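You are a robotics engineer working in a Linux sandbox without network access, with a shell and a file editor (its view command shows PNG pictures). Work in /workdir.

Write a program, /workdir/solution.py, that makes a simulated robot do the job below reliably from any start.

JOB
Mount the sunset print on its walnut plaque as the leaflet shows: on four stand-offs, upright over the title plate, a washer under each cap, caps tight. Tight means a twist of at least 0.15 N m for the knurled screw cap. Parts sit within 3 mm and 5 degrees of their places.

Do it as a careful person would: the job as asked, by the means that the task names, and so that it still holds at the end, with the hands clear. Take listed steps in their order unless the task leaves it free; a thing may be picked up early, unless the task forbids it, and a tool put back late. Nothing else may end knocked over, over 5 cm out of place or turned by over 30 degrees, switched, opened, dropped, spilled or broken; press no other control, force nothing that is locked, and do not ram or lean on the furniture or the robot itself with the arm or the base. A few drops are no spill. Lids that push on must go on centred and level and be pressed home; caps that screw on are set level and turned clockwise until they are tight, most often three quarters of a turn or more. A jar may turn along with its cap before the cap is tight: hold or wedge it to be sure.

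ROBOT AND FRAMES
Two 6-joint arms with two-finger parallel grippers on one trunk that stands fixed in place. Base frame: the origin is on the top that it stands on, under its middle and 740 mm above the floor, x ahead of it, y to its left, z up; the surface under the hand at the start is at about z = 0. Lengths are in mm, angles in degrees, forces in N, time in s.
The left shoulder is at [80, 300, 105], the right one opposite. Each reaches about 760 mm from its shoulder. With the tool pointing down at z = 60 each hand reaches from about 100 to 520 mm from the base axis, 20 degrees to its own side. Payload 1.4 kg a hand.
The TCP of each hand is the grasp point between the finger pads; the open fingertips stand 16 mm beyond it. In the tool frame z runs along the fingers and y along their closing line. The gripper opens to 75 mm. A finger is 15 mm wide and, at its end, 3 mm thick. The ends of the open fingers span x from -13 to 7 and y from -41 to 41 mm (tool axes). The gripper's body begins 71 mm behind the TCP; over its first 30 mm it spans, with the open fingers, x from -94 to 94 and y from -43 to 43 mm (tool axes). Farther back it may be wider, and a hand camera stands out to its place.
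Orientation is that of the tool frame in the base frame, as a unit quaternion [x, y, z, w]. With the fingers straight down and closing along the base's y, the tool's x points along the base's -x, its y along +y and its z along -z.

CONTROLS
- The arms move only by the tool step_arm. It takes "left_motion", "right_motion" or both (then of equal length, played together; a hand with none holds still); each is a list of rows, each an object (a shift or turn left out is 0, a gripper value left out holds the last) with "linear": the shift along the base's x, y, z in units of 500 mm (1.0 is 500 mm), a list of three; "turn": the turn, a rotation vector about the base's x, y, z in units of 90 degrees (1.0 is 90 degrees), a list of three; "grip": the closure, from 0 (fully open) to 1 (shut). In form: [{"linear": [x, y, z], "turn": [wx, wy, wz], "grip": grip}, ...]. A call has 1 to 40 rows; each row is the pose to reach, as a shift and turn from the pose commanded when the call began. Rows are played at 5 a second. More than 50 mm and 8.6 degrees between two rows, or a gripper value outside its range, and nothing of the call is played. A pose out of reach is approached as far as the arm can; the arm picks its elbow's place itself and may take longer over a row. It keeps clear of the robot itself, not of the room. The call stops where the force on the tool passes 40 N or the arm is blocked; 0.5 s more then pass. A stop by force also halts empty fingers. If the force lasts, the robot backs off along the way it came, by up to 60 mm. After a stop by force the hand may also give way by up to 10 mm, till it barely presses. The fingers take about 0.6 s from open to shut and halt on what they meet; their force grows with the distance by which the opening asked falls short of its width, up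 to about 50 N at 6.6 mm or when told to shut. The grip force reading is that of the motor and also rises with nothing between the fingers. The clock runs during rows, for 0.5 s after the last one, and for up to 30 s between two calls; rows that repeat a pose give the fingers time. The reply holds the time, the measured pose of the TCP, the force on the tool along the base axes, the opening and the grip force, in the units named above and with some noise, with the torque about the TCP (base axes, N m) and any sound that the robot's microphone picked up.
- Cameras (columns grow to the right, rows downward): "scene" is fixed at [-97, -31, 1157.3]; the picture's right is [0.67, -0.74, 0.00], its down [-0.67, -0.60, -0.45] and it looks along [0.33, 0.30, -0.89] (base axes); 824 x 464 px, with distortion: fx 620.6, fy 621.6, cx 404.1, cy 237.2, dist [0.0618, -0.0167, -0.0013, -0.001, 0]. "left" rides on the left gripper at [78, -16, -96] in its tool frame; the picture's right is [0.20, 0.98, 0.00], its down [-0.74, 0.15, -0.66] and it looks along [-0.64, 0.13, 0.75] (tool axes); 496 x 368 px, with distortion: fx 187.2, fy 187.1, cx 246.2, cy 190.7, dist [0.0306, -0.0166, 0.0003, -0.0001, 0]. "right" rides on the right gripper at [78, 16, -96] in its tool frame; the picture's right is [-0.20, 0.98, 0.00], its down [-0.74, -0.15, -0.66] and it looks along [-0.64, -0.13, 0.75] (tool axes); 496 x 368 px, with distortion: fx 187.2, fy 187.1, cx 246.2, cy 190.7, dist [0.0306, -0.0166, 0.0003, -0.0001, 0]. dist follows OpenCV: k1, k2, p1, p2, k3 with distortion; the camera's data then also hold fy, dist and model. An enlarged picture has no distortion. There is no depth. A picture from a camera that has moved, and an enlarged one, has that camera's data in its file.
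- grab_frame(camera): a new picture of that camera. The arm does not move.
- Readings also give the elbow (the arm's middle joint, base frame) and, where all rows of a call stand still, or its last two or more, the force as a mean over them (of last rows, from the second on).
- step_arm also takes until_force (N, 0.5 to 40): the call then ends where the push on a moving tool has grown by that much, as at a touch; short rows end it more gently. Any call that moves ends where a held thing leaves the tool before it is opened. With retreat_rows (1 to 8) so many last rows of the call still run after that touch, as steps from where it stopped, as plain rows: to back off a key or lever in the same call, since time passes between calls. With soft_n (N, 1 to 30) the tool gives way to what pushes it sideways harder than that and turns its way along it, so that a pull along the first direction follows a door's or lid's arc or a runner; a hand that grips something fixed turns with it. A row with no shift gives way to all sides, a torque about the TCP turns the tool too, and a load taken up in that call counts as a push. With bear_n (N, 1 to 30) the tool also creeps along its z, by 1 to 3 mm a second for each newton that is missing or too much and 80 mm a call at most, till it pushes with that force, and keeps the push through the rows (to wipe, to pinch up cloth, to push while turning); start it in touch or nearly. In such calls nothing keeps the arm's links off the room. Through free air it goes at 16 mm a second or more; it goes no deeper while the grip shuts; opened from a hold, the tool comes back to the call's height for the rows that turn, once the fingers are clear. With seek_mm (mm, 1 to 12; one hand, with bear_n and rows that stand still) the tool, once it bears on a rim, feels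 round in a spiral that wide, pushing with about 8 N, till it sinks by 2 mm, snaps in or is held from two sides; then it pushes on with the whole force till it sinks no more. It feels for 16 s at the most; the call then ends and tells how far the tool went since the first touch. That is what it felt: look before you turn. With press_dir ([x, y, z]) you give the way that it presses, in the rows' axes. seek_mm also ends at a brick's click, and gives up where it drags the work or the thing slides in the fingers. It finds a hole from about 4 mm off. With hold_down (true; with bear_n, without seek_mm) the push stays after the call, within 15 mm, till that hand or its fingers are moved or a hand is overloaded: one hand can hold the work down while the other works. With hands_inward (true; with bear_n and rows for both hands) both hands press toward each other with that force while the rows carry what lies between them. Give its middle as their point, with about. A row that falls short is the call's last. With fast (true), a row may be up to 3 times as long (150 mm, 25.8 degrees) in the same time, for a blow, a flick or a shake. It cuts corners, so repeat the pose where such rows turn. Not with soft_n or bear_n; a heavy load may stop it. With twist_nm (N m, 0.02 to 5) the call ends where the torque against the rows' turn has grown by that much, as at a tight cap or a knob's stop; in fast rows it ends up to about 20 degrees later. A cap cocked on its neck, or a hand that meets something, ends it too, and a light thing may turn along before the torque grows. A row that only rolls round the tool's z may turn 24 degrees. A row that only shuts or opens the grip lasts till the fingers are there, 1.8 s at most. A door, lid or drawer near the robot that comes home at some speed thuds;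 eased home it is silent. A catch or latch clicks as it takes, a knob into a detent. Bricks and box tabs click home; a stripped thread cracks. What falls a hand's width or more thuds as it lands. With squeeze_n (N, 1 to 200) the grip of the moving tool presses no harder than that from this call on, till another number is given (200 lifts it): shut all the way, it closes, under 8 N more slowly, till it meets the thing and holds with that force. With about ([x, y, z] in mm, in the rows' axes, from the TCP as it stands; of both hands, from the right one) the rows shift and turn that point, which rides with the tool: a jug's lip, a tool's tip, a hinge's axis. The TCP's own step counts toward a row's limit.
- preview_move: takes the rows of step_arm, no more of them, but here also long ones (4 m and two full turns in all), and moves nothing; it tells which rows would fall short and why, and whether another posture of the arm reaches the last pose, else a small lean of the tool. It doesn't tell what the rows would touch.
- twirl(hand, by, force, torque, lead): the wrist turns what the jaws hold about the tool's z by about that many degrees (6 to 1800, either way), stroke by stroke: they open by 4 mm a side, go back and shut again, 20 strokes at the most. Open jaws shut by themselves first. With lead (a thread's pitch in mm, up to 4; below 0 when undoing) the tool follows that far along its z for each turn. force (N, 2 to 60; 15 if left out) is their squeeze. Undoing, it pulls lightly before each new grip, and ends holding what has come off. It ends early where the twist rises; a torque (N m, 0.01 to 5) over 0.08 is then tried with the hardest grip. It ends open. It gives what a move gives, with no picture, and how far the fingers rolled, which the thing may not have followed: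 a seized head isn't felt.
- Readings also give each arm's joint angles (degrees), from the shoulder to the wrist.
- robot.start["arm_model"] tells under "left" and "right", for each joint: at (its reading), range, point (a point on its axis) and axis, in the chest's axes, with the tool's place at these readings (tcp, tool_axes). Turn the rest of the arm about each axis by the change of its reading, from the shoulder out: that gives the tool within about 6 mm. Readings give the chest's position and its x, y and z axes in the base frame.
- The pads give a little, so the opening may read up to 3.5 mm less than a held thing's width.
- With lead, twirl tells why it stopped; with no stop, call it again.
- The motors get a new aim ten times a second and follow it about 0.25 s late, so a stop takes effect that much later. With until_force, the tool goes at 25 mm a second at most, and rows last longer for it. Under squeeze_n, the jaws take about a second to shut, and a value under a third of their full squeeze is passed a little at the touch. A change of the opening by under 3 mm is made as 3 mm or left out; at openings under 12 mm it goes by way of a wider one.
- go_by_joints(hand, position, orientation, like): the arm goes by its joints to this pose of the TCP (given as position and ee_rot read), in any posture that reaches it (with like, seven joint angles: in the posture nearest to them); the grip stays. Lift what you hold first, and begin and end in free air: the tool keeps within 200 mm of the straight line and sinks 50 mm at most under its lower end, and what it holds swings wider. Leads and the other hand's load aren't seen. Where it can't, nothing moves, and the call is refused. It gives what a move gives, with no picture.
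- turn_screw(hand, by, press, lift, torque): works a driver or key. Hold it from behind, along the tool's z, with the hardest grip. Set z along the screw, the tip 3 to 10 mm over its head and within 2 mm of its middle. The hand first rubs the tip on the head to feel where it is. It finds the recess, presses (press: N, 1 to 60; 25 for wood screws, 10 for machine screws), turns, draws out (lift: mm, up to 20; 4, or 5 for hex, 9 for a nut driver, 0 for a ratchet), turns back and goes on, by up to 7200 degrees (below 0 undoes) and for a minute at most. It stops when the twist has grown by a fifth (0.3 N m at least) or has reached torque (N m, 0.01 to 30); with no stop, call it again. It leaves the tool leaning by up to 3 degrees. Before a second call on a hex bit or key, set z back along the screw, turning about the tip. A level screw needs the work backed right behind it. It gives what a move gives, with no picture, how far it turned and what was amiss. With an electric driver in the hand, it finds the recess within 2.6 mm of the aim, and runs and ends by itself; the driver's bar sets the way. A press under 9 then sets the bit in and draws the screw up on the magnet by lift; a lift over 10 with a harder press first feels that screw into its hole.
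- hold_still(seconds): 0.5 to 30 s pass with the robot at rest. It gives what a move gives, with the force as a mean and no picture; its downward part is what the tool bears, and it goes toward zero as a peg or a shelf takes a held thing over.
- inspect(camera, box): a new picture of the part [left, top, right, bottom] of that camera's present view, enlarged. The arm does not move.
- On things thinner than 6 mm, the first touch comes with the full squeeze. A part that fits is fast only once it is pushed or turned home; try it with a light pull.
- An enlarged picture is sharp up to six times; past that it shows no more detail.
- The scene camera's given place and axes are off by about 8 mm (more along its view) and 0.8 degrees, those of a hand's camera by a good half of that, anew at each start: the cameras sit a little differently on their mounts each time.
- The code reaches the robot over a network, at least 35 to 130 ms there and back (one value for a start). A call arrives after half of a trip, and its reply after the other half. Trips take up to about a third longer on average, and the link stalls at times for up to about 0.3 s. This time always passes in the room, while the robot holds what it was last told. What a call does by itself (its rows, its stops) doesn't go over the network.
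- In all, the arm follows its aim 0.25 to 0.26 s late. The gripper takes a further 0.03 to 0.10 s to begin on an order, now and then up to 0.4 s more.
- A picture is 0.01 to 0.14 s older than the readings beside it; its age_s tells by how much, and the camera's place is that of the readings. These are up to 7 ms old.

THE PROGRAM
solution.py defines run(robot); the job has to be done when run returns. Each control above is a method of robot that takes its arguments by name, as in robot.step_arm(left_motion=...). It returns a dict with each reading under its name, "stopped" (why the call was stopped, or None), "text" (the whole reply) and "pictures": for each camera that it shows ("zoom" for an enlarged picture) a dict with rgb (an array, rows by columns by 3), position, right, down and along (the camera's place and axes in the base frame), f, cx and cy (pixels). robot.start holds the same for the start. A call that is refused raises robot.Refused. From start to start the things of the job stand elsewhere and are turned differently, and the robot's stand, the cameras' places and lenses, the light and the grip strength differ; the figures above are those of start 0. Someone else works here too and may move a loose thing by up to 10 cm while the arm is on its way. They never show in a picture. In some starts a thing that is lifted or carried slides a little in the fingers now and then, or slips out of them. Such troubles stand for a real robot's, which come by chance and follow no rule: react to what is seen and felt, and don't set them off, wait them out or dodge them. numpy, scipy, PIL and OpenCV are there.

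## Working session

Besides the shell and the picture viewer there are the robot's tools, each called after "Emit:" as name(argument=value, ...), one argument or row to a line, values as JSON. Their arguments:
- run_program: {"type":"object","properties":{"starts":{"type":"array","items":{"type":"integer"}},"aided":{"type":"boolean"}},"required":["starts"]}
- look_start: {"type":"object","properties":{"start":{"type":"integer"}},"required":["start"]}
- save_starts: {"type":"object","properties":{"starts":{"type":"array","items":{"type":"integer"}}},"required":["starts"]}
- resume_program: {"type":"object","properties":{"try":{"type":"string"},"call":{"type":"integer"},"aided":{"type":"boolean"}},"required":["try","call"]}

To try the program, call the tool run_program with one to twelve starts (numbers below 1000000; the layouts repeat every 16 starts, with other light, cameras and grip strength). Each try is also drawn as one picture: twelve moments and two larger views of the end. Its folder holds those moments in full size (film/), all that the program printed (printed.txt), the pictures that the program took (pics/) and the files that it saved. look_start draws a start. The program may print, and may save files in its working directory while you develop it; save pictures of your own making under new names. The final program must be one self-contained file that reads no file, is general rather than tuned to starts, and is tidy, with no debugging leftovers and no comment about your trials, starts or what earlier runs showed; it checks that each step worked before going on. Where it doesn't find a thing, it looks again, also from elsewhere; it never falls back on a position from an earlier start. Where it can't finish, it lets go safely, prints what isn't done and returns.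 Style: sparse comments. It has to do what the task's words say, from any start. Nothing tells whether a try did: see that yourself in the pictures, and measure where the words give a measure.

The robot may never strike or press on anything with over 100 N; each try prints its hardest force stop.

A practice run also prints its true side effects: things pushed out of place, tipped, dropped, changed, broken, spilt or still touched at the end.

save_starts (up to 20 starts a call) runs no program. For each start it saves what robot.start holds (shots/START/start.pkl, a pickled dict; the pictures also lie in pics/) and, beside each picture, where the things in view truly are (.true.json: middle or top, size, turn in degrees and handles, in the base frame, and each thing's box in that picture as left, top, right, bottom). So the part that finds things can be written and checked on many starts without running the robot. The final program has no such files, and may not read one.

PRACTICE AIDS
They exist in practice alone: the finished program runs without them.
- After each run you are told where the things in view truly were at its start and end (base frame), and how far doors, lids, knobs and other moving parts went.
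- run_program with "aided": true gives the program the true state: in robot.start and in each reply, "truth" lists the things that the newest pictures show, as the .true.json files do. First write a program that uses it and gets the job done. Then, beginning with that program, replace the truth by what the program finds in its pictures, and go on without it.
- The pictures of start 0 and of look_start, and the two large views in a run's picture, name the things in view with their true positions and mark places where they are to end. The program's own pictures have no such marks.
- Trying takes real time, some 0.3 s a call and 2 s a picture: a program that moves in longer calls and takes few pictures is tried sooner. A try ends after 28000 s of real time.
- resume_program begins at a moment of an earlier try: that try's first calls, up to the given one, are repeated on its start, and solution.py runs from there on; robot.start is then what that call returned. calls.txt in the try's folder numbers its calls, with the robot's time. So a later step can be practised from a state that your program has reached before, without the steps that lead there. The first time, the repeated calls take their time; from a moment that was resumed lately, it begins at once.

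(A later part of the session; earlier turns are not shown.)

```bash
cd /workdir && grep -n -A200 "== Caps" runs/027_start92/dbg.txt | cut -c1-200 | head -150; ls runs/027_start92/ck_*.pkl
```

```text
176:== Caps call 274 cpu 41 real 14.4
177-pick cap left [454.93 169.68   6.  ] 0.3 of 4
178-  seen cap 0.82 [ 5.6  -0.69 -1.2 ] [0.01 0.01 1.  ]
179-  seen cap 0.86 [ 0.18 -0.3   0.24] [0.01 0.02 1.  ]
180-  shut 20.4 [-1.27  0.38 -3.13  0.21  0.51 -0.05] [-1.2  0.2  2.8]
181-seat 1 90 -1.4
182-    plaque (np.float64(0.87), 268) [-0.21  0.4   0.  ] [ 0.3  -0.81  0.19  0.16 -0.01  0.17]
183-    held 0.92 0.92 [-0.54  0.61  9.39] 0.1
184-    miss [-4.96 -0.69 21.02]
185-    plaque (np.float64(0.9), 230) [ 0.01 -0.06  0.  ] [ 0.3  -0.69  0.27  0.08  0.08  0.17]
186-    held 0.96 0.96 [-0.99  0.6  10.3 ] 0.1
187-    miss [0.1  0.93 3.26]
188-    plaque (np.float64(0.88), 222) [-0.1   0.06  0.  ] [ 0.31 -0.7   0.31  0.06  0.09  0.18]
189-    held 0.79 0.96 [-0.31  0.54  9.49] 2.3
190-    miss [-0.23 -1.05  4.68]
191-    plaque (np.float64(0.89), 227) [0.07 0.19 0.  ] [ 0.32 -0.8   0.34  0.01  0.11  0.15]
192-    held 0.98 0.98 [-0.29  0.47  9.48] 2.3
193-    miss [-0.33 -0.52  4.12]
194-    plaque (np.float64(0.9), 231) [-0.07  0.04  0.  ] [ 0.43 -0.86  0.65 -0.01  0.08  0.11]
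195-    held 1.00 1.00 [-0.22  0.5   9.31] 2.6
196-    miss [-0.64  0.22  1.18]
197-  dip -0.7 [ 0.3  -0.39 -1.18] [-0.    2.17  0.98 -1.06  0.58 -0.93] [-2.2  0.6  9. ]
198-    plaque (np.float64(0.89), 221) [-0.16  0.07  0.  ] [ 0.48 -0.87  0.92 -0.02  0.05  0.11]
199-    held 1.00 1.00 [-0.22  0.54  9.31] 2.5
200-    miss [-0.5   0.03  1.24]
201-  dip -0.9 [ 0.13 -0.21 -1.24] [ 0.01  2.51  1.69 -1.67  0.59 -0.93] [-2.2  0.9 14.1]
202-    plaque (np.float64(0.91), 235) [ 0.2  -0.19  0.  ] [ 0.25 -0.62  0.8  -0.    0.02  0.16]
203-    held 1.00 1.00 [-0.25  0.51  9.32] 2.6
204-    miss [-0.4  -0.64  4.82]
205-    plaque (np.float64(0.76), 187) [ 0.01 -0.06  0.  ] [ 0.21 -0.54  1.1  -0.05  0.    0.18]
206-    held 0.89 0.89 [0.06 0.43 8.54] 1.9
207-    miss [ 0.87 -1.04 -1.45]
208-  dip -1.0 [-0.4   1.23  1.45] [-0.11  0.87  1.03 -0.59  0.45 -0.36] [-2.1  1.   5.8]
209-    plaque (np.float64(0.94), 208) [-0.22 -0.03  0.  ] [ 0.3  -0.52  1.11 -0.05 -0.03  0.17]
210-    held 0.81 0.81 [-0.05  0.45  8.55] 2.0
211-    miss [ 1.15 -0.79 -2.08]
212-  dip 2.1 [-0.49  1.07  2.08] [-0.12  1.66  1.38 -0.9   0.43 -0.27] [-3.6  0.9 10.2]
213-tighten 1 left 0.0 [470] 21
214-    plaque (np.float64(0.94), 291) [0.08 0.   0.  ] [ 0.23 -0.49  0.36  0.26 -0.12  0.11]
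215-  check 0.90 72 z 53.6 [ 0.48 -0.48  0.99 -1.51 -1.05  0.01]
216-    plaque (np.float64(0.91), 280) [-0.05  0.14  0.  ] [ 0.12 -0.55  0.28  0.2  -0.16  0.15]
217-  check 0.86 69 z 54.1 [ 0.72 -0.81  1.51 -2.58 -1.22  0.01]
218-  stroke False False w 21.0 turned 200 of 0 [-0.29 -0.68  1.    0.68  0.02  1.23] [2.6 0.8 2.1] [-0.05 -0.04  0.07] [ 0.97 -0.98 -0.6 ]
219-  stroke False False w 20.7 turned 199 of 200 [-0.64 -1.    1.21  0.42 -0.05  0.94] [1.6 0.  3. ] [ 0.05 -0.09  0.06] [ 0.77 -0.45 -0.26]
220-  stroke False False w 20.7 turned 199 of 399 [-0.65 -0.68  1.18  0.26 -0.05  0.96] [2.1 0.9 2. ] [-0.09 -0.12  0.1 ] [ 0.1  -0.36  0.44]
221-  stroke False False w 21.0 turned 199 of 599 [-0.53 -0.98  1.29  0.26 -0.12  1.38] [2.1 2.7 2.7] [-0.06 -0.12  0.11] [ 0.19 -0.42  0.2 ]
222-    plaque (np.float64(0.91), 279) [-0.29  0.26  0.  ] [ 0.34 -0.37  0.36  0.1  -0.21  0.19]
223-  check 0.86 70 z 51.8 [ 0.52 -0.8   1.3  -2.26 -0.17 -0.07]
224-  stroke False False w 20.4 turned 200 of 798 [-0.34 -0.56  1.06  0.45 -0.09  1.31] [2.8 0.6 2.2] [ 0.   -0.07  0.02] [ 0.16 -0.97 -0.14]
225-  stroke True False w 20.4 turned 200 of 997 [-0.43 -0.64  1.25  0.11  0.08  0.66] [3.4 0.2 2.4] [0.   0.14 0.09] [ 0.12 -1.44  0.72]
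226-  stroke True False w 20.7 turned 200 of 1197 [-0.33 -0.77  1.12  0.34 -0.19  1.23] [2.7 2.1 1.8] [-0.14  0.07  0.05] [ 0.19 -1.05  0.01]
227-  ! 368 step_arm stopped in row 9 (left hand): the torque grew by the amount asked; the commanded pose is now the measured one []
228-  stroke True True w 20.2 turned 43 of 1397 [0. 0. 0. 0. 0. 0.] [1.8 0.  0.8] [ 0.1  -0.05 -0.25] [0.32 0.34 0.96]
229-   twist 2 0.1 0.02
230-   twist 4 0.6 0.20
231-   twist 6 1.9 0.26
232-   twist 8 3.9 0.33
233-   twist 10 5.7 0.38
234-    plaque (np.float64(0.91), 278) [-0.3   0.09  0.  ] [ 0.52 -0.08  0.25  0.11 -0.26  0.21]
235-  check 0.86 70 z 49.9 [ 0.31 -0.74  0.91 -2.23  0.09  0.03]
236-pick cap left [517.62  51.93   6.  ] 1.3 of 3
237-  seen cap 0.68 [ 3.76 -1.5   0.72] [0.02 0.01 1.  ]
238-  shut 20.4 [-0.14 -0.49  0.27 -0.19 -0.42  0.08] [ 2.9 -1.  -0.1]
239-seat 0 330 -11.0
240-    plaque (np.float64(0.98), 377) [-0.   -0.08  0.  ] [ 0.14  0.22 -0.97 -0.43 -0.25  0.05]
241-    held 1.00 1.00 [-2.67  0.61 11.86] -11.1
242-    miss [ 6.93 -5.76 18.09]
243-    plaque (np.float64(1.0), 279) [-0.    0.04  0.  ] [ 0.18  0.15 -1.13 -0.39 -0.26  0.06]
244-    held 1.00 1.00 [-2.77  0.7  12.  ] -11.4
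245-    miss [ 0.55 -0.28  2.75]
246-    plaque (np.float64(1.0), 280) [-0.27 -0.17  0.  ] [ 0.21  0.19 -1.15 -0.34 -0.32  0.03]
247-    held 1.00 1.00 [-2.13  0.37 10.97] -11.5
248-    miss [-0.47 -0.27  5.57]
249-    plaque (np.float64(1.0), 264) [0.1 0.1 0. ] [ 0.24  0.19 -0.92 -0.34 -0.35  0.06]
250-    held 0.96 0.96 [-2.03  0.34 10.73] -11.7
251-    miss [ 0.51  0.38 -3.32]
252-  dip 3.8 [0.07 0.03 3.32] [ 0.42  1.44  0.18 -0.08 -0.7  -0.52] [ 0.  -0.5  4. ]
253-tighten 0 left 0.0 [510] 21
254-    plaque (np.float64(0.95), 232) [ 0.22 -0.28  0.  ] [-0.39  0.76 -0.95 -0.38 -0.26  0.03]
255-  check 0.95 76 z 52.2 [-0.52  0.25 -0.4  -1.05 -1.42 -0.02]
256-    plaque (np.float64(0.9), 172) [-0.17  0.09  0.  ] [-0.2   0.57 -0.89 -0.36 -0.25  0.03]
257-  check 0.81 65 z 53.3 [ 0.15  0.06  0.71 -0.41 -2.    0.05]
258-  stroke False False w 20.7 turned 200 of 0 [ 0.27 -1.18  0.82  0.77 -0.64  1.14] [2.2 0.9 0.9] [ 0.07 -0.08  0.07] [0.21 0.55 0.33]
259-  stroke False False w 20.7 turned 200 of 200 [ 0.4  -1.28  1.07  0.38  0.39  1.33] [3.1 0.2 0.1] [ 0.15 -0.15  0.03] [-0.02  0.42  0.2 ]
260-  stroke False False w 20.7 turned 199 of 399 [ 0.16 -1.24  0.99  0.36 -0.14  1.27] [2.7 0.6 0.7] [ 0.15 -0.04  0.05] [-0.4  -0.18 -0.41]
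261-  stroke False False w 20.4 turned 200 of 599 [ 0.26 -0.86  0.82  0.5  -0.67  1.09] [3.8 1.  1.5] [-0.01  0.12  0.08] [-0.64  0.61  0.86]
262-    plaque (np.float64(0.74), 145) [-0.39 -0.07  0.  ] [ 0.88  0.07 -0.17 -0.44 -0.02 -0.1 ]
263-  check 0.83 67 z 51.3 [ 0.66 -0.14  0.86 -0.02 -1.8   0.04]
264-  stroke False False w 21.0 turned 199 of 799 [ 0.19 -0.9   0.78  0.79  0.49  1.26] [2.4 2.  1.3] [ 0.03 -0.08  0.06] [-0.37  0.52  0.27]
265-  stroke True False w 20.4 turned 200 of 998 [ 0.18 -0.84  0.68  0.57  0.46  0.58] [2.4 1.2 1.7] [-0.14  0.11  0.09] [-1.13  0.97  0.35]
266-  stroke True False w 20.2 turned 199 of 1198 [ 0.1  -1.17  0.96  0.38 -0.15  1.43] [1.4 1.1 1. ] [ 0.12 -0.23  0.07] [-0.62 -0.2  -0.34]
267-  ! 458 step_arm stopped in row 10 (left hand): the torque grew by the amount asked; the commanded pose is now the measured one []
268-  stroke True True w 20.7 turned 47 of 1397 [0. 0. 0. 0. 0. 0.] [1.  0.8 0.6] [ 0.    0.19 -0.22] [-1.09 -0.42  0.29]
269-   twist 2 0.2 0.13
270-   twist 4 0.5 0.29
271-   twist 6 2.4 0.29
272-   twist 8 4.1 0.37
273-    plaque (np.float64(0.73), 141) [-0.08 -0.2   0.  ] [ 0.1   0.53 -0.97 -0.39 -0.06 -0.12]
274-  check 0.81 65 z 49.2 [ 0.05  0.11  0.15 -0.7  -1.83 -0.01]
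275-pick cap left [370.05  20.29  14.  ] 1.6 of 2
276-  seen cap 0.13 [-22.63  -8.23   4.84] [-0.1   0.94  0.34]
277-SETBACK the cap cannot be made out where it was ['step', 'pick', 'examine']
278-pick cap left [322.09  62.19  14.  ] 1.7 of 2
279-  seen cap 0.99 [0.08 0.75 1.19] [0.02 0.   1.  ]
280-  shut 20.4 [-0.38 -0.15  0.48  0.03 -0.03 -0.19] [ 1.9 -0.2  5.2]
281-seat 2 75 0.8
282-    plaque (np.float64(0.85), 302) [-0.19 -0.05  0.  ] [ 1.25  0.16 -0.18 -0.07  0.24  0.  ]
283-    held 0.81 0.97 [-1.47  0.39 16.34] 5.2
284-    miss [-4.19  3.33 19.14]
285-    plaque (np.float64(0.87), 243) [ 0.18 -0.11  0.  ] [ 1.02  0.33  0.28 -0.18  0.25 -0.02]
286-    held 0.96 0.96 [-0.9   0.28 15.47] 5.1
287-    miss [-0.85 -0.81  5.08]
288-    plaque (np.float64(0.83), 246) [-0.01 -0.03  0.  ] [ 0.96  0.33  0.26 -0.2   0.25 -0.01]
289-    held 1.00 1.00 [-0.88  0.31 15.46] 5.2
290-    miss [-0.08 -0.07  4.88]
291-    plaque (np.float64(0.81), 224) [-0.06  0.02  0.  ] [ 0.99  0.3   0.35 -0.21  0.24 -0.01]
292-    held 0.75 0.94 [-0.17  0.05 14.71] 9.1
293-    miss [ 0.28 -1.5  -2.  ]
294-  dip 2.8 [0.12 1.59 2.  ] [-0.32  1.66  0.36 -0.42  0.75 -0.47] [-0.8  0.7  5.8]
295-tighten 2 left 0.0 [470] 21
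296-    plaque (np.float64(0.92), 205) [-0.01 -0.06  0.  ] [ 0.75  0.4  -0.15 -0.02  0.05 -0.06]
297-  check 0.94 76 z 52.8 [-0.23  0.09  0.16 -0.25  1.19  0.14]
298-    plaque (np.float64(0.91), 124) [0.18 0.03 0.  ] [ 0.47  0.36 -0.02 -0.04  0.02 -0.05]
299-  check 0.89 71 z 53.0 [-0.32 -0.36  0.39 -2.33 -1.27  0.05]
300-  stroke False False w 20.7 turned 200 of 0 [-0.38 -1.07  0.99  0.43 -0.4   1.2 ] [3.3 0.9 0.9] [-0.03 -0.16  0.08] [-0.35 -0.25  0.3 ]
301-  stroke False False w 20.7 turned 200 of 200 [-0.22 -0.82  0.87  0.48  0.75  1.07] [ 3.  -0.2  1.1] [-0.07 -0.04  0.06] [ 0.15 -1.1   0.87]
302-  stroke False False w 21.0 turned 200 of 400 [-0.27 -0.78  1.    0.37  0.56  1.08] [ 3.3 -0.3  1.1] [-0.07  0.02  0.05] [ 0.31 -0.46  1.69]
303-  stroke False False w 20.4 turned 200 of 600 [-0.3  -1.07  0.88  0.54  0.42  0.89] [2.2 0.7 0. ] [ 0.   -0.09  0.06] [ 0.38 -0.17 -0.06]
304-    plaque (np.float64(0.86), 130) [ 0.3  -0.06  0.  ] [-0.62  0.28 -0.08 -0.17 -0.05 -0.11]
305-  check 0.86 70 z 50.9 [-0.61 -0.34  0.48 -2.16 -0.49  0.05]
306-  stroke False False w 20.7 turned 200 of 800 [-0.59 -1.04  1.05  0.33 -0.52  0.98] [2.4 1.1 1.4] [-0.1  -0.12  0.03] [0.65 1.24 0.9 ]
307-  stroke True False w 20.7 turned 200 of 999 [-0.52 -0.83  0.81  0.66 -0.46  0.95] [3.2 1.5 0.8] [ 0.01 -0.05  0.1 ] [0.47 0.93 0.64]
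308-  stroke True False w 20.2 turned 200 of 1199 [-0.4  -0.82  0.75  0.59  0.54  0.63] [4.5 0.7 1.4] [-0.1   0.06  0.03] [0.18 0.67 0.5 ]
309-  ! 542 step_arm stopped in row 9 (left hand): the torque grew by the amount asked; the commanded pose is now the measured one []
310-  stroke True True w 20.4 turned 43 of 1399 [0. 0. 0. 0. 0. 0.] [2.  0.3 1.2] [ 0.02  0.1  -0.19] [-0.37  0.11  0.77]
311-   twist 2 0.1 0.13
312-   twist 4 0.5 0.30
313-   twist 6 2.2 0.32
314-   twist 8 4.3 0.37
315-    plaque (np.float64(0.9), 123) [ 0.11 -0.12  0.  ] [-0.22  0.39 -0.15 -0.17 -0.06 -0.06]
316-  check 0.89 71 z 49.0 [-0.76 -0.28 -0.04 -2.39 -1.86  0.1 ]
317-pick cap left [331.5 112.2  14. ] 1.8 of 1
318-  seen cap 0.93 [3.03 1.07 0.64] [ 0.02 -0.    1.  ]
319-  seen cap 0.95 [0.06 0.19 0.08] [ 0.02 -0.01  1.  ]
320-  shut 20.7 [-1.05 -0.1   0.32 -0.3  -0.04 -0.11] [-0.1  0.   3.9]
321-seat 3 315 -0.3
322-    plaque (np.float64(0.78), 302) [-0.45  0.04  0.  ] [ 1.04  0.11 -0.05 -0.22  0.14 -0.08]
323-    held 0.65 0.90 [-1.34  0.63 15.42] 5.5
324-    miss [ 3.43 -0.09 20.61]
325-    plaque (np.float64(0.83), 244) [ 0.34 -0.2   0.  ] [ 0.77  0.2   0.11 -0.19  0.19  0.01]
runs/027_start92/ck_0_Survey.pkl
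runs/027_start92/ck_102_Hardware.pkl
runs/027_start92/ck_103_Hardware.pkl
runs/027_start92/ck_113_Hardware.pkl
runs/027_start92/ck_11_Survey.pkl
runs/027_start92/ck_126_Hardware.pkl
runs/027_start92/ck_127_Mounting.pkl
runs/027_start92/ck_137_Mounting.pkl
runs/027_start92/ck_150_Mounting.pkl
runs/027_start92/ck_169_Hardware.pkl
runs/027_start92/ck_169_Mounting.pkl
runs/027_start92/ck_176_Hardware.pkl
runs/027_start92/ck_189_Hardware.pkl
runs/027_start92/ck_190_Hardware.pkl
runs/027_start92/ck_200_Hardware.pkl
runs/027_start92/ck_212_Hardware.pkl
runs/027_start92/ck_213_Hardware.pkl
runs/027_start92/ck_220_Hardware.pkl
runs/027_start92/ck_22_Survey.pkl
runs/027_start92/ck_232_Hardware.pkl
runs/027_start92/ck_233_Hardware.pkl
runs/027_start92/ck_23_Hardware.pkl
runs/027_start92/ck_240_Hardware.pkl
runs/027_start92/ck_264_Hardware.pkl
runs/027_start92/ck_265_Hardware.pkl
runs/027_start92/ck_268_Hardware.pkl
runs/027_start92/ck_271_Hardware.pkl
runs/027_start92/ck_274_Caps.pkl
runs/027_start92/ck_284_Caps.pkl
runs/027_start92/ck_322_Caps.pkl
runs/027_start92/ck_35_Hardware.pkl
runs/027_start92/ck_380_Caps.pkl
runs/027_start92/ck_392_Caps.pkl
runs/027_start92/ck_409_Caps.pkl
runs/027_start92/ck_469_Caps.pkl
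runs/027_start92/ck_472_Caps.pkl
runs/027_start92/ck_479_Caps.pkl
runs/027_start92/ck_48_Hardware.pkl
runs/027_start92/ck_496_Caps.pkl
runs/027_start92/ck_49_Hardware.pkl
runs/027_start92/ck_553_Caps.pkl
runs/027_start92/ck_563_Caps.pkl
runs/027_start92/ck_56_Hardware.pkl
runs/027_start92/ck_602_Caps.pkl
runs/027_start92/ck_628_Caps.pkl
runs/027_start92/ck_71_Hardware.pkl
runs/027_start92/ck_72_Hardware.pkl
runs/027_start92/ck_87_Hardware.pkl
```

```bash
cd /workdir && python3 t21.py 024 025 026 027 2>&1 | grep -B1 "^    " | cut -c1-220 | grep -v "^--"
```

```text
runs/024_start35 894 truth till 893
    31 step_arm Survey 50.4 small photo panel [array([ 233., -522.,   18.])] -> [array([ 233., -610.,   18.])] tcp [172] [141]
runs/024_start37 751 truth till 750
    90 step_arm Hardware 127.0 stand-off barrel [array([338., 230.,  18.])] -> [array([308., 145.,  18.])] tcp [183] [59]
runs/024_start40 337 truth till 336
    117 step_arm Hardware 163.5 stand-off barrel [array([495., 168.,  10.])] -> [array([452., 139.,  10.])] tcp [447] [61]
    335 step_arm Mounting 534.0 leaflet [array([601., 415., 133.])] -> [array([ 637., -480.,  133.])] tcp [330] [536]
runs/024_start41 314 truth till 313
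    58 step_arm Hardware 89.0 stand-off barrel [array([202., 209.,  10.])] -> [array([190., 152.,  10.])] tcp [132] [61]
runs/024_start43 337 truth till 336
    298 step_arm Mounting 518.8 walnut plaque [array([285., 410.,  25.])] -> [array([286., 418.,  25.])] tcp [124] [98]
    298 step_arm Mounting 518.8 stand-off barrel [array([226., 325.,  30.]), array([231., 497.,  30.]), array([327., 494.,  30.]), array([323., 323.,  30.])] -> [array([227., 334.,  30.]), array([232., 507.,  30.]), arra
runs/025_start45 878 truth till 877
    47 step_arm Hardware 83.8 knurled screw cap [array([ 460., -135.,    6.])] -> [array([ 470., -195.,    6.])] tcp [587] [89]
runs/025_start47 750 truth till 749
    159 step_arm Mounting 240.7 walnut plaque [array([293., 110.,  25.])] -> [array([296., 118.,  25.])] tcp [153] [165]
    159 step_arm Mounting 240.7 stand-off barrel [array([333., 205.,  30.]), array([239., 189.,  30.]), array([269.,  19.,  30.])] -> [array([336., 214.,  30.]), array([242., 197.,  30.]), array([272.,  27.,  30.])] tcp 
    180 step_arm Mounting 278.5 walnut plaque [array([299., 126.,  25.])] -> [array([303., 136.,  25.])] tcp [144] [166]
    180 step_arm Mounting 278.5 stand-off barrel [array([339., 221.,  30.]), array([244., 204.,  30.]), array([275.,  34.,  30.])] -> [array([342., 232.,  30.]), array([247., 213.,  30.]), array([279.,  44.,  30.])] tcp 
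    327 step_arm Hardware 490.3 nylon washer [array([343., 238.,  42.])] -> [array([426., 234.,   2.])] tcp [188] [187]
    639 step_arm Hardware 1069.1 leaflet [array([ 637., -780.,  133.])] -> [array([611.,  54., 133.])] tcp [364] [600]
runs/026_start67 929 truth till 928
    40 step_arm Survey 56.2 small photo panel [array([ 233., -522.,   18.])] -> [array([ 233., -610.,   18.])] tcp [173] [144]
runs/026_start68 1597 truth till 1596
    481 step_arm Hardware 626.6 knurled screw cap [array([ 340., -403.,   10.])] -> [array([ 340., -433.,    6.])] tcp [90] [91]
    481 step_arm Hardware 626.6 nylon washer [array([ 265., -264.,   19.]), array([ 265., -316.,   19.])] -> [array([ 260., -275.,   19.])] tcp [103, 52] [99, 49]
    481 step_arm Hardware 626.6 hardware board [array([ 323., -290.,   10.])] -> [array([ 318., -301.,   10.])] tcp [100] [97]
runs/026_start70 493 truth till 492
    315 step_arm Hardware 457.3 small photo panel [array([ 233., -522.,   18.])] -> [array([ 233., -610.,   18.])] tcp [243] [172]
runs/026_start73 683 truth till 682
    304 step_arm Hardware 456.5 hardware board [array([321., 114.,  10.])] -> [array([315., 106.,  10.])] tcp [113] [112]
runs/026_start74 675 truth till 674
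    199 step_arm Mounting 353.6 leaflet [array([630., 422., 133.])] -> [array([ 637., -480.,  133.])] tcp [352] [562]
runs/026_start79 791 truth till 790
    438 step_arm Caps 711.0 knurled screw cap [array([ 474., -234.,    6.])] -> [array([ 558., -220.,    6.])] tcp [351] [64]
runs/027_start83 702 truth till 701
    20 step_arm Survey 42.2 small photo panel [array([ 233., -522.,   18.])] -> [array([ 233., -610.,   18.])] tcp [171] [144]
runs/027_start86 746 truth till 745
    20 step_arm Survey 42.5 small photo panel [array([ 233., -522.,   18.])] -> [array([ 233., -610.,   18.])] tcp [169] [147]
runs/027_start87 824 truth till 823
    100 step_arm Hardware 151.8 stand-off barrel [array([ 314., -146.,   18.])] -> [array([ 267., -114.,   18.])] tcp [96] [61]
runs/027_start94 855 truth till 854
    21 step_arm Survey 39.0 small photo panel [array([ 233., -522.,   18.])] -> [array([ 233., -610.,   18.])] tcp [179] [146]
```

```bash
cd /workdir && sed -n 109,527p src/sheet.py
```

```text
class Mounting:
    """Brings the print from its rest onto the studs, if need be from hand to hand."""
    SLIP, WIDE, TIPS, FALL = vec(6., 6., .5, 1.5, 1.5, 3.), 38., STUDS[0, 2] + 1., SEAT[2] - STUDS[0, 2] - 1.
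    THREADINGS = vec((0, 0, 0, 0), (1, 1, 1, 1), *(np.roll((1, 1, 0, 0), k) for k in range(4)))

    def __init__(self, scene):
        self.scene, self.at = scene, scene.belief.add(np.zeros(6), np.ones(6))
        self.pinch, self.retreat, self.perched, self.lost = None, None, None, False
        self.berth, self.searches, self.empty = 5., 0, {}
        self.pinches = [pinch for arm in scene.arms for edge in range(4)
                        for offset in ((-55, -28, 0, 28, 55) if edge % 2 else (-40, -20, 0, 20, 40)) for angle in range(-60, 61, 15)
                        for flip in (1, -1) if (pinch := Pinch(arm, edge, offset, angle, flip)).fits]
        self.pushes = [Push(edge, place) for edge in range(4) for place in np.linspace(-.84, .84, 7)]
        fists = np.array([app(pinch.T, FIST[:, :3]) for pinch in self.pinches])
        sides, bearings = np.array([(pinch.arm.chain.sign, heading(pinch.T[:3, 2])) for pinch in self.pinches]).T
        apart = np.array([(np.linalg.norm(fists[:, :, None] - fist, axis=-1) - FIST[:, 3:] - FIST[:, 3]).min((1, 2)) for fist in fists])
        skew = np.abs(wrap((bearings - bearings[:, None]) * sides - 100))
        cost = 1.5 + (np.maximum(skew - 25, 0) / 30) ** 2 + (np.maximum(35 - apart, 0) / 20) ** 2
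        self.passing = np.where((sides != sides[:, None]) & (apart > 10) & (skew < 66), cost, np.inf)

    def step(self):
        """Does what comes next. Tells whether the print is mounted."""
        arm = self.scene.holder()
        if self.scene.mounted:
            return True
        if self.lost:
            self.find()
        elif self.perched:
            self.nudge()
        elif arm is None:
            self.take()
        else:
            meeting = self.next_meeting()
            self.hand_over(*meeting) if meeting else self.lay(arm)
        return False

    def holds(self, arm):
        """The print is too thin to show in the opening, but the motor presses harder on it than on nothing."""
        return arm.squeeze > 1.15 * self.empty[arm]

    def recover(self):
        if self.retreat:
            self.withdraw()
            self.lost = self.scene.holder() is None
        arm = self.scene.holder()
        if arm and not self.holds(arm):
            self.scene.stray, arm.hold, self.lost = pose(p=(*arm.hold.pose()[:2, 3], PRINT[2])), None, True
        elif arm:
            self.pinch.snags += 1
        self.scene.recover()

    def give_up(self):
        """Lays the print where that is easiest."""
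        if arm := self.scene.holder():
            rest = self.scene.rest
            lies = [self.on_studs()] + [Lie(pose(rz(yaw), rest[:3, 3] + PRINT[2] * UP), rest, REST) for yaw in range(0, 360, 15)]
            self.scene.hand_room(arm)
            lie = min(lies, key=lambda lie: self.effort(self.pinch, lie)[0])
            self.lower(arm, lie, self.carry(arm, lie))

    def on_studs(self):
        return Lie(self.scene.plaque.pose() @ pose(p=vec(*SEAT[:2], self.TIPS - 2.)))

    def lying(self):
        scene = self.scene
        return Lie(scene.print.pose(), scene.rest, REST) if scene.stray is None else Lie(scene.stray)

    def effort(self, pinch, lie):
        """The cost of making or giving up this pinch, and the tilt that it takes."""
        best, arm = (np.inf, None), pinch.arm
        if lie.hinge(pinch.spot) is None or np.linalg.norm(app(lie.P @ pinch.T, Chain.HAND) - arm.chain.base) > 620:
            return best
        for tilt in TILTS:
            if (cost := (tilt / 14) ** 2) < best[0]:
                held, flat, back = lie.stations(pinch, tilt)
                tools = flat, back, held, moved(flat, gap(back, flat) / 2), shifted(held, 25 * UP), shifted(back, 25 * UP)
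                if (cost := cost + self.scene.strain(arm, tools, GAP, 2.5)) < best[0]:
                    cost += (max(0., 6 - lie.play(flat)) / 1.5) ** 2 + (max(0., abs(arm.solve(held)[4]) - 60) / 20) ** 2
                    best = min(best, (cost, tilt), key=lambda b: b[0])
        return best

    def efforts(self, lie):
        out = []
        for arm in self.scene.arms:
            self.scene.hand_room(arm, self.berth)
            out += [self.effort(pinch, lie)[0] for pinch in self.pinches if pinch.arm is arm]
        return np.array(out)

    def tilt(self, pinch, lie):
        self.scene.hand_room(pinch.arm, self.berth)
        tilt = self.effort(pinch, lie)[1]
        if tilt is None:
            self.berth /= 2
            raise Setback('there is no room to hold the print there')
        return tilt

    def prospects(self):
        """For each pinch, the cost of laying the print on the studs from it, and of making it and all that must follow."""
        own, snags = np.array([(pinch.cost, pinch.snags) for pinch in self.pinches]).T
        end = 1.5 * self.efforts(self.on_studs()) + 2 * snags
        whole = own + 2 * snags + end
        for _ in range(3):
            whole = own + 2 * snags + np.minimum(end, (self.passing + whole).min(1))
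        return end, whole

    def first_pinch(self):
        costs = self.efforts(self.lying()) + self.prospects()[1]
        print('print plan', self.pinches[costs.argmin()].name, f'{costs.min():.1f}')  #D
        if not np.isfinite(costs.min()):
            self.berth /= 2
            raise Setback('the print cannot be grasped where it lies')
        return self.pinches[costs.argmin()]

    def next_meeting(self):
        """The other hand's pinch and the print's pose for a hand-over; None if the print is better laid down as it is held."""
        (end, whole), now = self.prospects(), self.pinches.index(self.pinch)
        onward, best = self.passing[now] + whole, (end[now], None)
        for k in np.argsort(onward)[:40]:
            if onward[k] < best[0]:
                cost, P = self.meeting(self.pinches[k])
                best = min(best, (onward[k] + max(0., cost - 2.), (self.pinches[k], P)), key=lambda b: b[0])
        print('  onward', f'{end[now]:.1f} {onward.min():.1f} {best[0]:.1f}', best[1] and (best[1][0].name, best[1][1][:3, 3], round(heading(best[1][1][:3, 0]))))  #D
        return best[1]

    def meeting(self, taking):
        """The best place to hold the print level for this pinch of the other hand, with its cost."""
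        scene, pair, places, best = self.scene, (self.pinch, taking), [], (np.inf, None)
        grips, between = (inv(self.pinch.arm.hold.held()), taking.T), heading(self.pinch.T[:3, 2] + taking.T[:3, 2])
        for x, y, z, yaw in itertools.product(range(220, 461, 60), range(-180, 181, 60), (130, 210), range(-45, 46, 15)):
            P = pose(rz(yaw - between), (x, y, z))
            qs = [pinch.arm.solve(P @ T) for pinch, T in zip(pair, grips)]
            room = [pinch.arm.chain.room(q) for pinch, q in zip(pair, qs)]
            if min(room) > 6:
                places.append((sum((max(0., abs(q[4]) - 45) / 25) ** 2 + (max(0., 18 - r) / 12) ** 2 for q, r in zip(qs, room))
                               + abs(y) / 400 + (x + z) / 600, P, qs))
        for cost, P, qs in sorted(places, key=lambda place: place[0]):
            for pinch, T, other, q in zip(pair, grips, pair[::-1], qs[::-1]):
                if cost < best[0]:
                    scene.hand_room(pinch.arm)
                    cost += np.inf if scene.room.distance(np.pad(app(P, SHEET), ((0, 0), (0, 1)))).min() < 35 else 0.
                    scene.room.balls = arm_balls(other.arm, q)
                    cost += scene.strain(pinch.arm, [P @ shifted(T, n * pinch.away) for n in (0, 1, 2)], self.WIDE, 6.)
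            best = min(best, (cost, P), key=lambda b: b[0])
        return best

    def confirm(self, arm):
        """Looks whether the print lies as believed. If not, its rest may have been moved with it."""
        scene, before = self.scene, self.scene.print.pose()
        wide, far = arm.look(), scene.overhead.zoom(before[:3, 3], 420)
        fits = [scene.print.watch(view) for view in (far, wide)]
        print('  print seen', [fit and (round(fit.share(), 2), int(fit.hits())) for fit in fits], gap(scene.print.pose(), before))  #D
        if not any(fits):
            self.lost = not scene.print.find([scene.overhead.look(), wide])
            scene.rest = scene.print.pose() @ inv(before) @ scene.rest
            raise Setback('the print is not where it was')

    def ready(self, arm, T, width):
        """Goes to this pose, and feels there what it is to hold nothing."""
        self.scene.travel(arm, leaning(arm, T), width)
        arm.grip(0., 7, squeeze_n=200)
        self.empty[arm] = arm.squeeze
        arm.grip(width, 3)

    def shut(self, pinch):
        arm = pinch.arm
        arm.grip(0., 7)
        print(f'  shut {arm.width:.1f} {arm.squeeze:.0f}/{self.empty[arm]:.0f}', arm.aim - arm.q, arm.force)  #D
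        if not self.holds(arm):
            raise Setback('the fingers missed the print')
        arm.hold, self.pinch, self.retreat = Sheet(self.at, arm, inv(pinch.T), pinch.spot, self.SLIP), pinch, None
        pinch.snags -= 1

    def take(self):
        scene, pinch = self.scene, self.first_pinch()
        arm, tilt = pinch.arm, self.tilt(pinch, self.lying())
        pinch.snags += .5
        scene.park(scene.other(arm))
        self.ready(arm, shifted(self.lying().stations(pinch, tilt)[2], 45 * UP), GAP)
        if scene.stray is None:
            self.confirm(arm)
        held, flat, back = self.lying().stations(pinch, tilt)
        lifted = [self.lying().tool(pinch, tilt, lift) for lift in np.arange(STEEP, 31., 6.)]
        pinch.snags += .5
        self.retreat = arm, GAP, None, back
        for T in back, flat:
            arm.slide(T, within=2.)
            print('  off', gap(arm.tool(), T)[:3])  #D
            if math.dist(arm.tool()[:3, 3], T[:3, 3]) > 4.5:
                raise Setback('the hand is held back')
        self.retreat = arm, GAP, flat, back
        arm.slide(lifted[0], within=3.)
        self.shut(pinch)
        scene.stray, scene.things = None, [thing for thing in scene.things if thing is not scene.print]
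        arm.follow([q for a, b in zip(lifted, lifted[1:] + [shifted(held, 30 * UP)]) for q in arm.straight(b, a) or [None]], 12.)
        self.feel(arm)

    def feel(self, arm):
        if not self.holds(arm):
            raise Setback('the print has left the fingers')

    def measure(self, arm):
        """Has the other hand's camera find how the print sits in the fingers. Tells whether it also saw the plaque."""
        scene, sheet, seen = self.scene, arm.hold, False
        self.feel(arm)
        for doubts in (.3, 1.5, 1.5):
            try:
                view = scene.regard([scene.other(arm)], app(sheet.pose(), SHEET), 280.).zoom(sheet.pose()[:3, 3], 420)
            except Blind:
                break
            view = view.covered(arm_hulls(arm, arm.q, arm.width))
            scene.belief.loosen(self.at, doubts * self.SLIP)
            seen = self.follow_plaque(view, sheet, 15.)
            found = sheet.locate(view, [sheet.pose() @ pose(rz(turn), sheet.pivot) @ pose(p=-sheet.pivot) for turn in (6, -6, 13, -13, 24, -24)])
            arm.robot.stash('sheet', view, P=sheet.pose(), plaque=scene.plaque.pose(), stack=list(scene.stack))  #D
            print('    sheet', found, sheet.belief.x[self.at])  #D
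            if found:
                break
        return seen

    def follow_plaque(self, view, sheet, margin):
        """Learns where the plaque is from what the print leaves to be seen of it. Tells whether that was enough."""
        scene, before = self.scene, self.scene.plaque.pose()
        scene.belief.loosen(scene.plaque.at, NUDGE)
        fit = scene.follow(scene.plaque, view.covered([app(sheet.pose(), SHEET * (1 + margin / PRINT * (1, 1, 0)))]))
        print('    plaque', fit and (round(fit.share(), 2), int(fit.hits())), gap(scene.plaque.pose(), before))  #D
        return fit is not None

    def hand_over(self, taking, P):
        scene, giving = self.scene, self.pinch
        giver, taker = giving.arm, taking.arm
        taking.snags += 1
        scene.park(taker)
        scene.travel(giver, giver.solve(P @ inv(giver.hold.held())))
        self.measure(giver)
        flat, back = (giver.hold.pose() @ shifted(taking.T, n * taking.away) for n in (0, 2))
        self.ready(taker, back, self.WIDE)
        self.retreat = taker, self.WIDE, None, back
        taker.slide(flat, within=2.)
        away = giver.hold.pose()[:3, :3] @ giving.away
        self.shut(taking)
        self.retreat = giver, self.WIDE, None, shifted(giver.tool(), 2 * away)
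        self.withdraw()
        scene.park(giver)
        self.feel(taker)

    def withdraw(self):
        """Opens the fingers that are round the print's edge and takes them away."""
        (arm, width, flat, back), self.retreat = self.retreat, None
        arm.hold = None
        arm.grip(width, 3)
        if flat is not None:
            arm.slide(flat, 5., within=2.5)
        arm.slide(back, 8.)
        arm.rise(45., 20.)

    def carry(self, arm, lie, swing=0.):
        """Takes the print over the place where it is to lie, or aside of that by a swing of the arm. Gives its tilt."""
        tilt = self.tilt(self.pinch, lie)
        T = lie.tool(self.pinch, tilt, T=inv(arm.hold.held()))
        goals = (arm.solve(shifted(T, h * UP)) for h in (35, 25, 15))
        self.scene.travel(arm, next((q + swing * np.eye(6)[0] for q in goals if arm.chain.room(q) > 1), None))
        return tilt

    def lower(self, arm, lie, tilt):
        """Lays the print down. The fingers stay shut while it is so steep that it would slide."""
        T = inv(arm.hold.held())
        held, flat, back = lie.stations(self.pinch, tilt, T)
        arm.slide(shifted(held, 9 * UP), within=1.5)
        for lift in np.arange(max(tilt, STEEP), STEEP - 1, -6.):
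            arm.slide(lie.tool(self.pinch, tilt, lift, T), 6.)
        self.retreat, self.scene.stray, self.lost = (arm, GAP, flat, back), lie.P, True
        self.withdraw()

    def lay(self, arm):
        """Lays the print on the tips of the studs, its holes as near to them as can be."""
        scene, before = self.scene, self.scene.plaque.pose()
        scene.park(scene.other(arm))
        tilt = self.carry(arm, self.on_studs())
        near = math.dist(arm.chain.base, before[:3, 3]) < 450
        hidden = near and scene.vantage([scene.other(arm)], app(arm.hold.pose(), SHEET), 280.)[0] > 7.5
        if hidden:
            self.carry(arm, self.on_studs(), 30 * arm.chain.sign - heading(before[:3, 3] - arm.chain.base))
        seen = self.measure(arm)
        scene.park(scene.other(arm))
        if hidden:
            self.carry(arm, self.on_studs())
        if not self.follow_plaque(arm.look(), arm.hold, 4.) and not seen:
            scene.find_plaque(arm)
        print('  lay tilt', tilt, gap(scene.plaque.pose(), before))  #D
        if stride(scene.plaque.pose(), before) > 15:
            raise Setback('the plaque is not where it was')
        self.feel(arm)
        self.lower(arm, self.on_studs(), tilt)
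        self.perch(pose(p=vec(*SEAT[:2], self.TIPS)))

    def perch(self, T):
        """Takes a first look at the print on the studs."""
        self.perched = Sheet(self.at, self.scene.plaque, T, np.zeros(3), np.ones(6))
        self.review(6.)

    def review(self, shift):
        """Looks from above whether the print has dropped onto the stand-offs, still rests on studs, or has left them."""
        scene, sheet, self.lost = self.scene, self.perched, True
        for _ in range(3):
            view = scene.regard(scene.arms, app(sheet.pose(), SHEET), 260.).zoom(sheet.pose()[:3, 3], 400)
            if self.follow_plaque(view, sheet, 3. + shift):
                break
        self.observe(view, shift)
        off = self.misses()
        if self.dropped() and np.abs(off[:, :2]).max() < 3:
            scene.mounted, scene.stack, scene.stray, self.perched = True, [SEAT[2]] * 4, None, None
        elif not within(app(inv(sheet.held()), STUDS), PRINT, 1.).all():
            self.perched = None

    def observe(self, view, shift=0.):
        """Finds how the print lies, which may have shifted so far. Each hole is on the tip of its stud, or round its foot."""
        scene, sheet, guesses, self.lost = self.scene, self.perched, [], True
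        if shift:
            scene.belief.loosen(self.at, (shift, shift, 6., 4., 3., shift / 2))
            level = pose(rz(heading(sheet.pose()[:3, 0])), (*sheet.pose()[:2, 3], 0.))
            lies = [(np.eye(3), self.TIPS), (np.eye(3), SEAT[2])] + [(R(s * a), 45.7) for R, a in ((rx, 6.5), (ry, 3.7)) for s in (-1, 1)]
            guesses = [level @ pose(R, z * UP) for R, z in lies]
        if not sheet.locate(view, guesses):
            scene.robot.stash('seated', view, P=sheet.pose(), plaque=scene.plaque.pose(), stack=list(self.scene.stack))  #D
            raise Setback('the print is not where it was')
        print('  holes', self.misses().round(1).tolist())  #D
        through = min(self.THREADINGS, key=lambda t: np.abs(self.misses()[:, 2] - t * self.FALL).max())
        if shift and np.abs(self.misses()[:, 2] - through * self.FALL).max() < 4.5:
            noise = np.diag(np.c_[np.where(through, 1.2, 99.)[:, None] * (1, 1), [.3] * 4].ravel() ** 2)
            scene.belief.learn(lambda x: (self.misses(x) - np.outer(through, self.FALL * UP)).ravel(), self.at, noise)
            print('  holes', self.misses().round(1).tolist(), through)  #D
        scene.robot.stash('seated', view, P=sheet.pose(), plaque=scene.plaque.pose(), stack=list(self.scene.stack))  #D
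        scene.stray, self.lost = sheet.pose(), False

    def dropped(self):
        return self.misses()[:, 2].max() < .7 * self.FALL

    def misses(self, x=None):
        return app(self.perched.held(x), HOLES) - STUDS - UP

    def best_push(self):
        """The push that does most for its cost: push, arm, finger and lean."""
        scene, P, best = self.scene, self.perched.pose(), (np.inf,)
        gains = {push: push.reach(self.misses()) for push in self.pushes}
        most = max(.01, *(gain for _, gain in gains.values()))
        for arm in scene.arms:
            scene.hand_room(arm)
            for (push, (d, gain)), hand, lean in itertools.product(gains.items(), (1, -1), (0., 12., -12., 24., -24.)):
                T = push.tool(P, hand, lean)
                cost = 5 * (1 - gain / most) + (lean / 24) ** 2 + .7 * (arm in scene.parked) - T[:3, 0] @ (T[:3, 3] - P[:3, 3]) / 110
                if gain > 0 and cost < best[0]:
                    cost += scene.strain(arm, [T, shifted(T, 25 * UP)], Push.NARROW + 10 + 2 * d)
                    best = min(best, (cost, push, arm, hand, lean), key=lambda b: b[0])
        if best[0] == np.inf:
            self.perched = None
            raise Setback('the print cannot be pushed into place')
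        return best[1:]

    def nudge(self):
        """Shoves the print a little toward where its holes meet the studs."""
        scene, sheet = self.scene, self.perched
        push, arm, hand, lean = self.best_push()
        print('push', push.name, arm.side, hand, lean, np.round(push.reach(self.misses()), 1))  #D
        scene.park(scene.other(arm))
        scene.travel(arm, arm.solve(shifted(push.tool(sheet.pose(), hand, lean), 25 * UP)), Push.NARROW)
        for height in (12., 0.):
            self.observe(arm.look())
            arm.slide(shifted(push.tool(sheet.pose(), hand, lean), height * UP), 6., within=1.5)
        self.observe(arm.look(), .5)
        short, heights = 0., self.misses()[:, 2]
        for n in range(3):
            d = push.reach(self.misses())[0]
            if self.dropped() or n and (d < .7 or short > 1.5 or np.abs(self.misses()[:, 2] - heights).max() > 5):
                break
            width = push.opening(sheet.pose(), arm.tool()) + 2 * (max(d, .8) + short)
            arm.widen(width)
            arm.grip(Push.NARROW, 2)
            self.observe(arm.look(), d / 2 + 1.)
            short = max(-2., (width - push.opening(sheet.pose(), arm.tool())) / 2)
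            print(f'  pushed {d:.1f} at {width:.1f} short {short:.1f}', arm.aim - arm.q)  #D
        arm.rise(25.)
        self.review(2.)

    def find(self):
        """Searches for the print, which may lie anyhow: where it was last, and then all over the table."""
        scene, best, self.perched = self.scene, None, None
        scene.things = [thing for thing in scene.things if thing is not scene.print]
        (x, y), arms, views = self.lying().P[:2, 3], scene.arms, []
        self.searches += 1
        if self.searches > 1:
            (x, y, _), _ = matches(scene.search() + [scene.overhead.look()], print_pattern, 40., count=1)[0]
        for distance in (330., 260.):
            arm = scene.regard(arms, SHEET + (x, y, 40.), distance)
            arms, views = [arm], views + [arm.look()]
            (x, y, yaw), score = matches(views, print_pattern, 40., count=1)[0]
            print('  pattern', x, y, yaw, score)  #D
            if score < .25:
                raise Setback('the print is not to be seen')
        for view, thing in itertools.product(views, scene.things):
            scene.follow(thing, view)
        for view in views:
            arm.place(view)
        for z, lean in itertools.product((41., 22., 55.), (vec(0, 0, 0), *(15 * circle(4)))):
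            T = pose(rz(yaw) @ rotv(lean), views[0].on_plane(views[0].project(vec(x, y, 40.)), z))
            fit = track(views, print_model, T, doubt((15., 15., 15.), 10.), (24, 14, 8, 4, 2))
            best = fit if best is None or fit.hits() > best.hits() else best
        print(f'  found print {best.share():.2f} {best.hits()}', best.T[:3, 3], best.T[:3, 2])  #D
        for view in views: arm.robot.stash('sheet', view, P=best.T, plaque=None)  #D
        if best.share() < .65 or best.hits() < 100:
            raise Setback('the print is not to be seen')
        self.lost, self.searches, scene.stray, P = False, 0, best.T, best.T
        if np.abs(app(inv(scene.plaque.pose()) @ P, HOLES) - STUDS).max() < 18:
            self.perch(inv(scene.plaque.pose()) @ P)
        elif P[2, 2] > .998 and abs(P[2, 3] - PRINT[2]) < 4 and not within(app(inv(scene.plaque.pose()), P[:3, 3]), PLAQUE):
            scene.stray = None
            scene.belief.reset(scene.print.at, (*P[:2, 3], heading(P[:3, 0])), (2., 2., 1.))
            scene.things.append(scene.print)
            if not within(app(inv(scene.rest), P[:3, 3]), REST):
                scene.rest = pose(scene.rest[:3, :3], (*P[:2, 3], 0.))
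```

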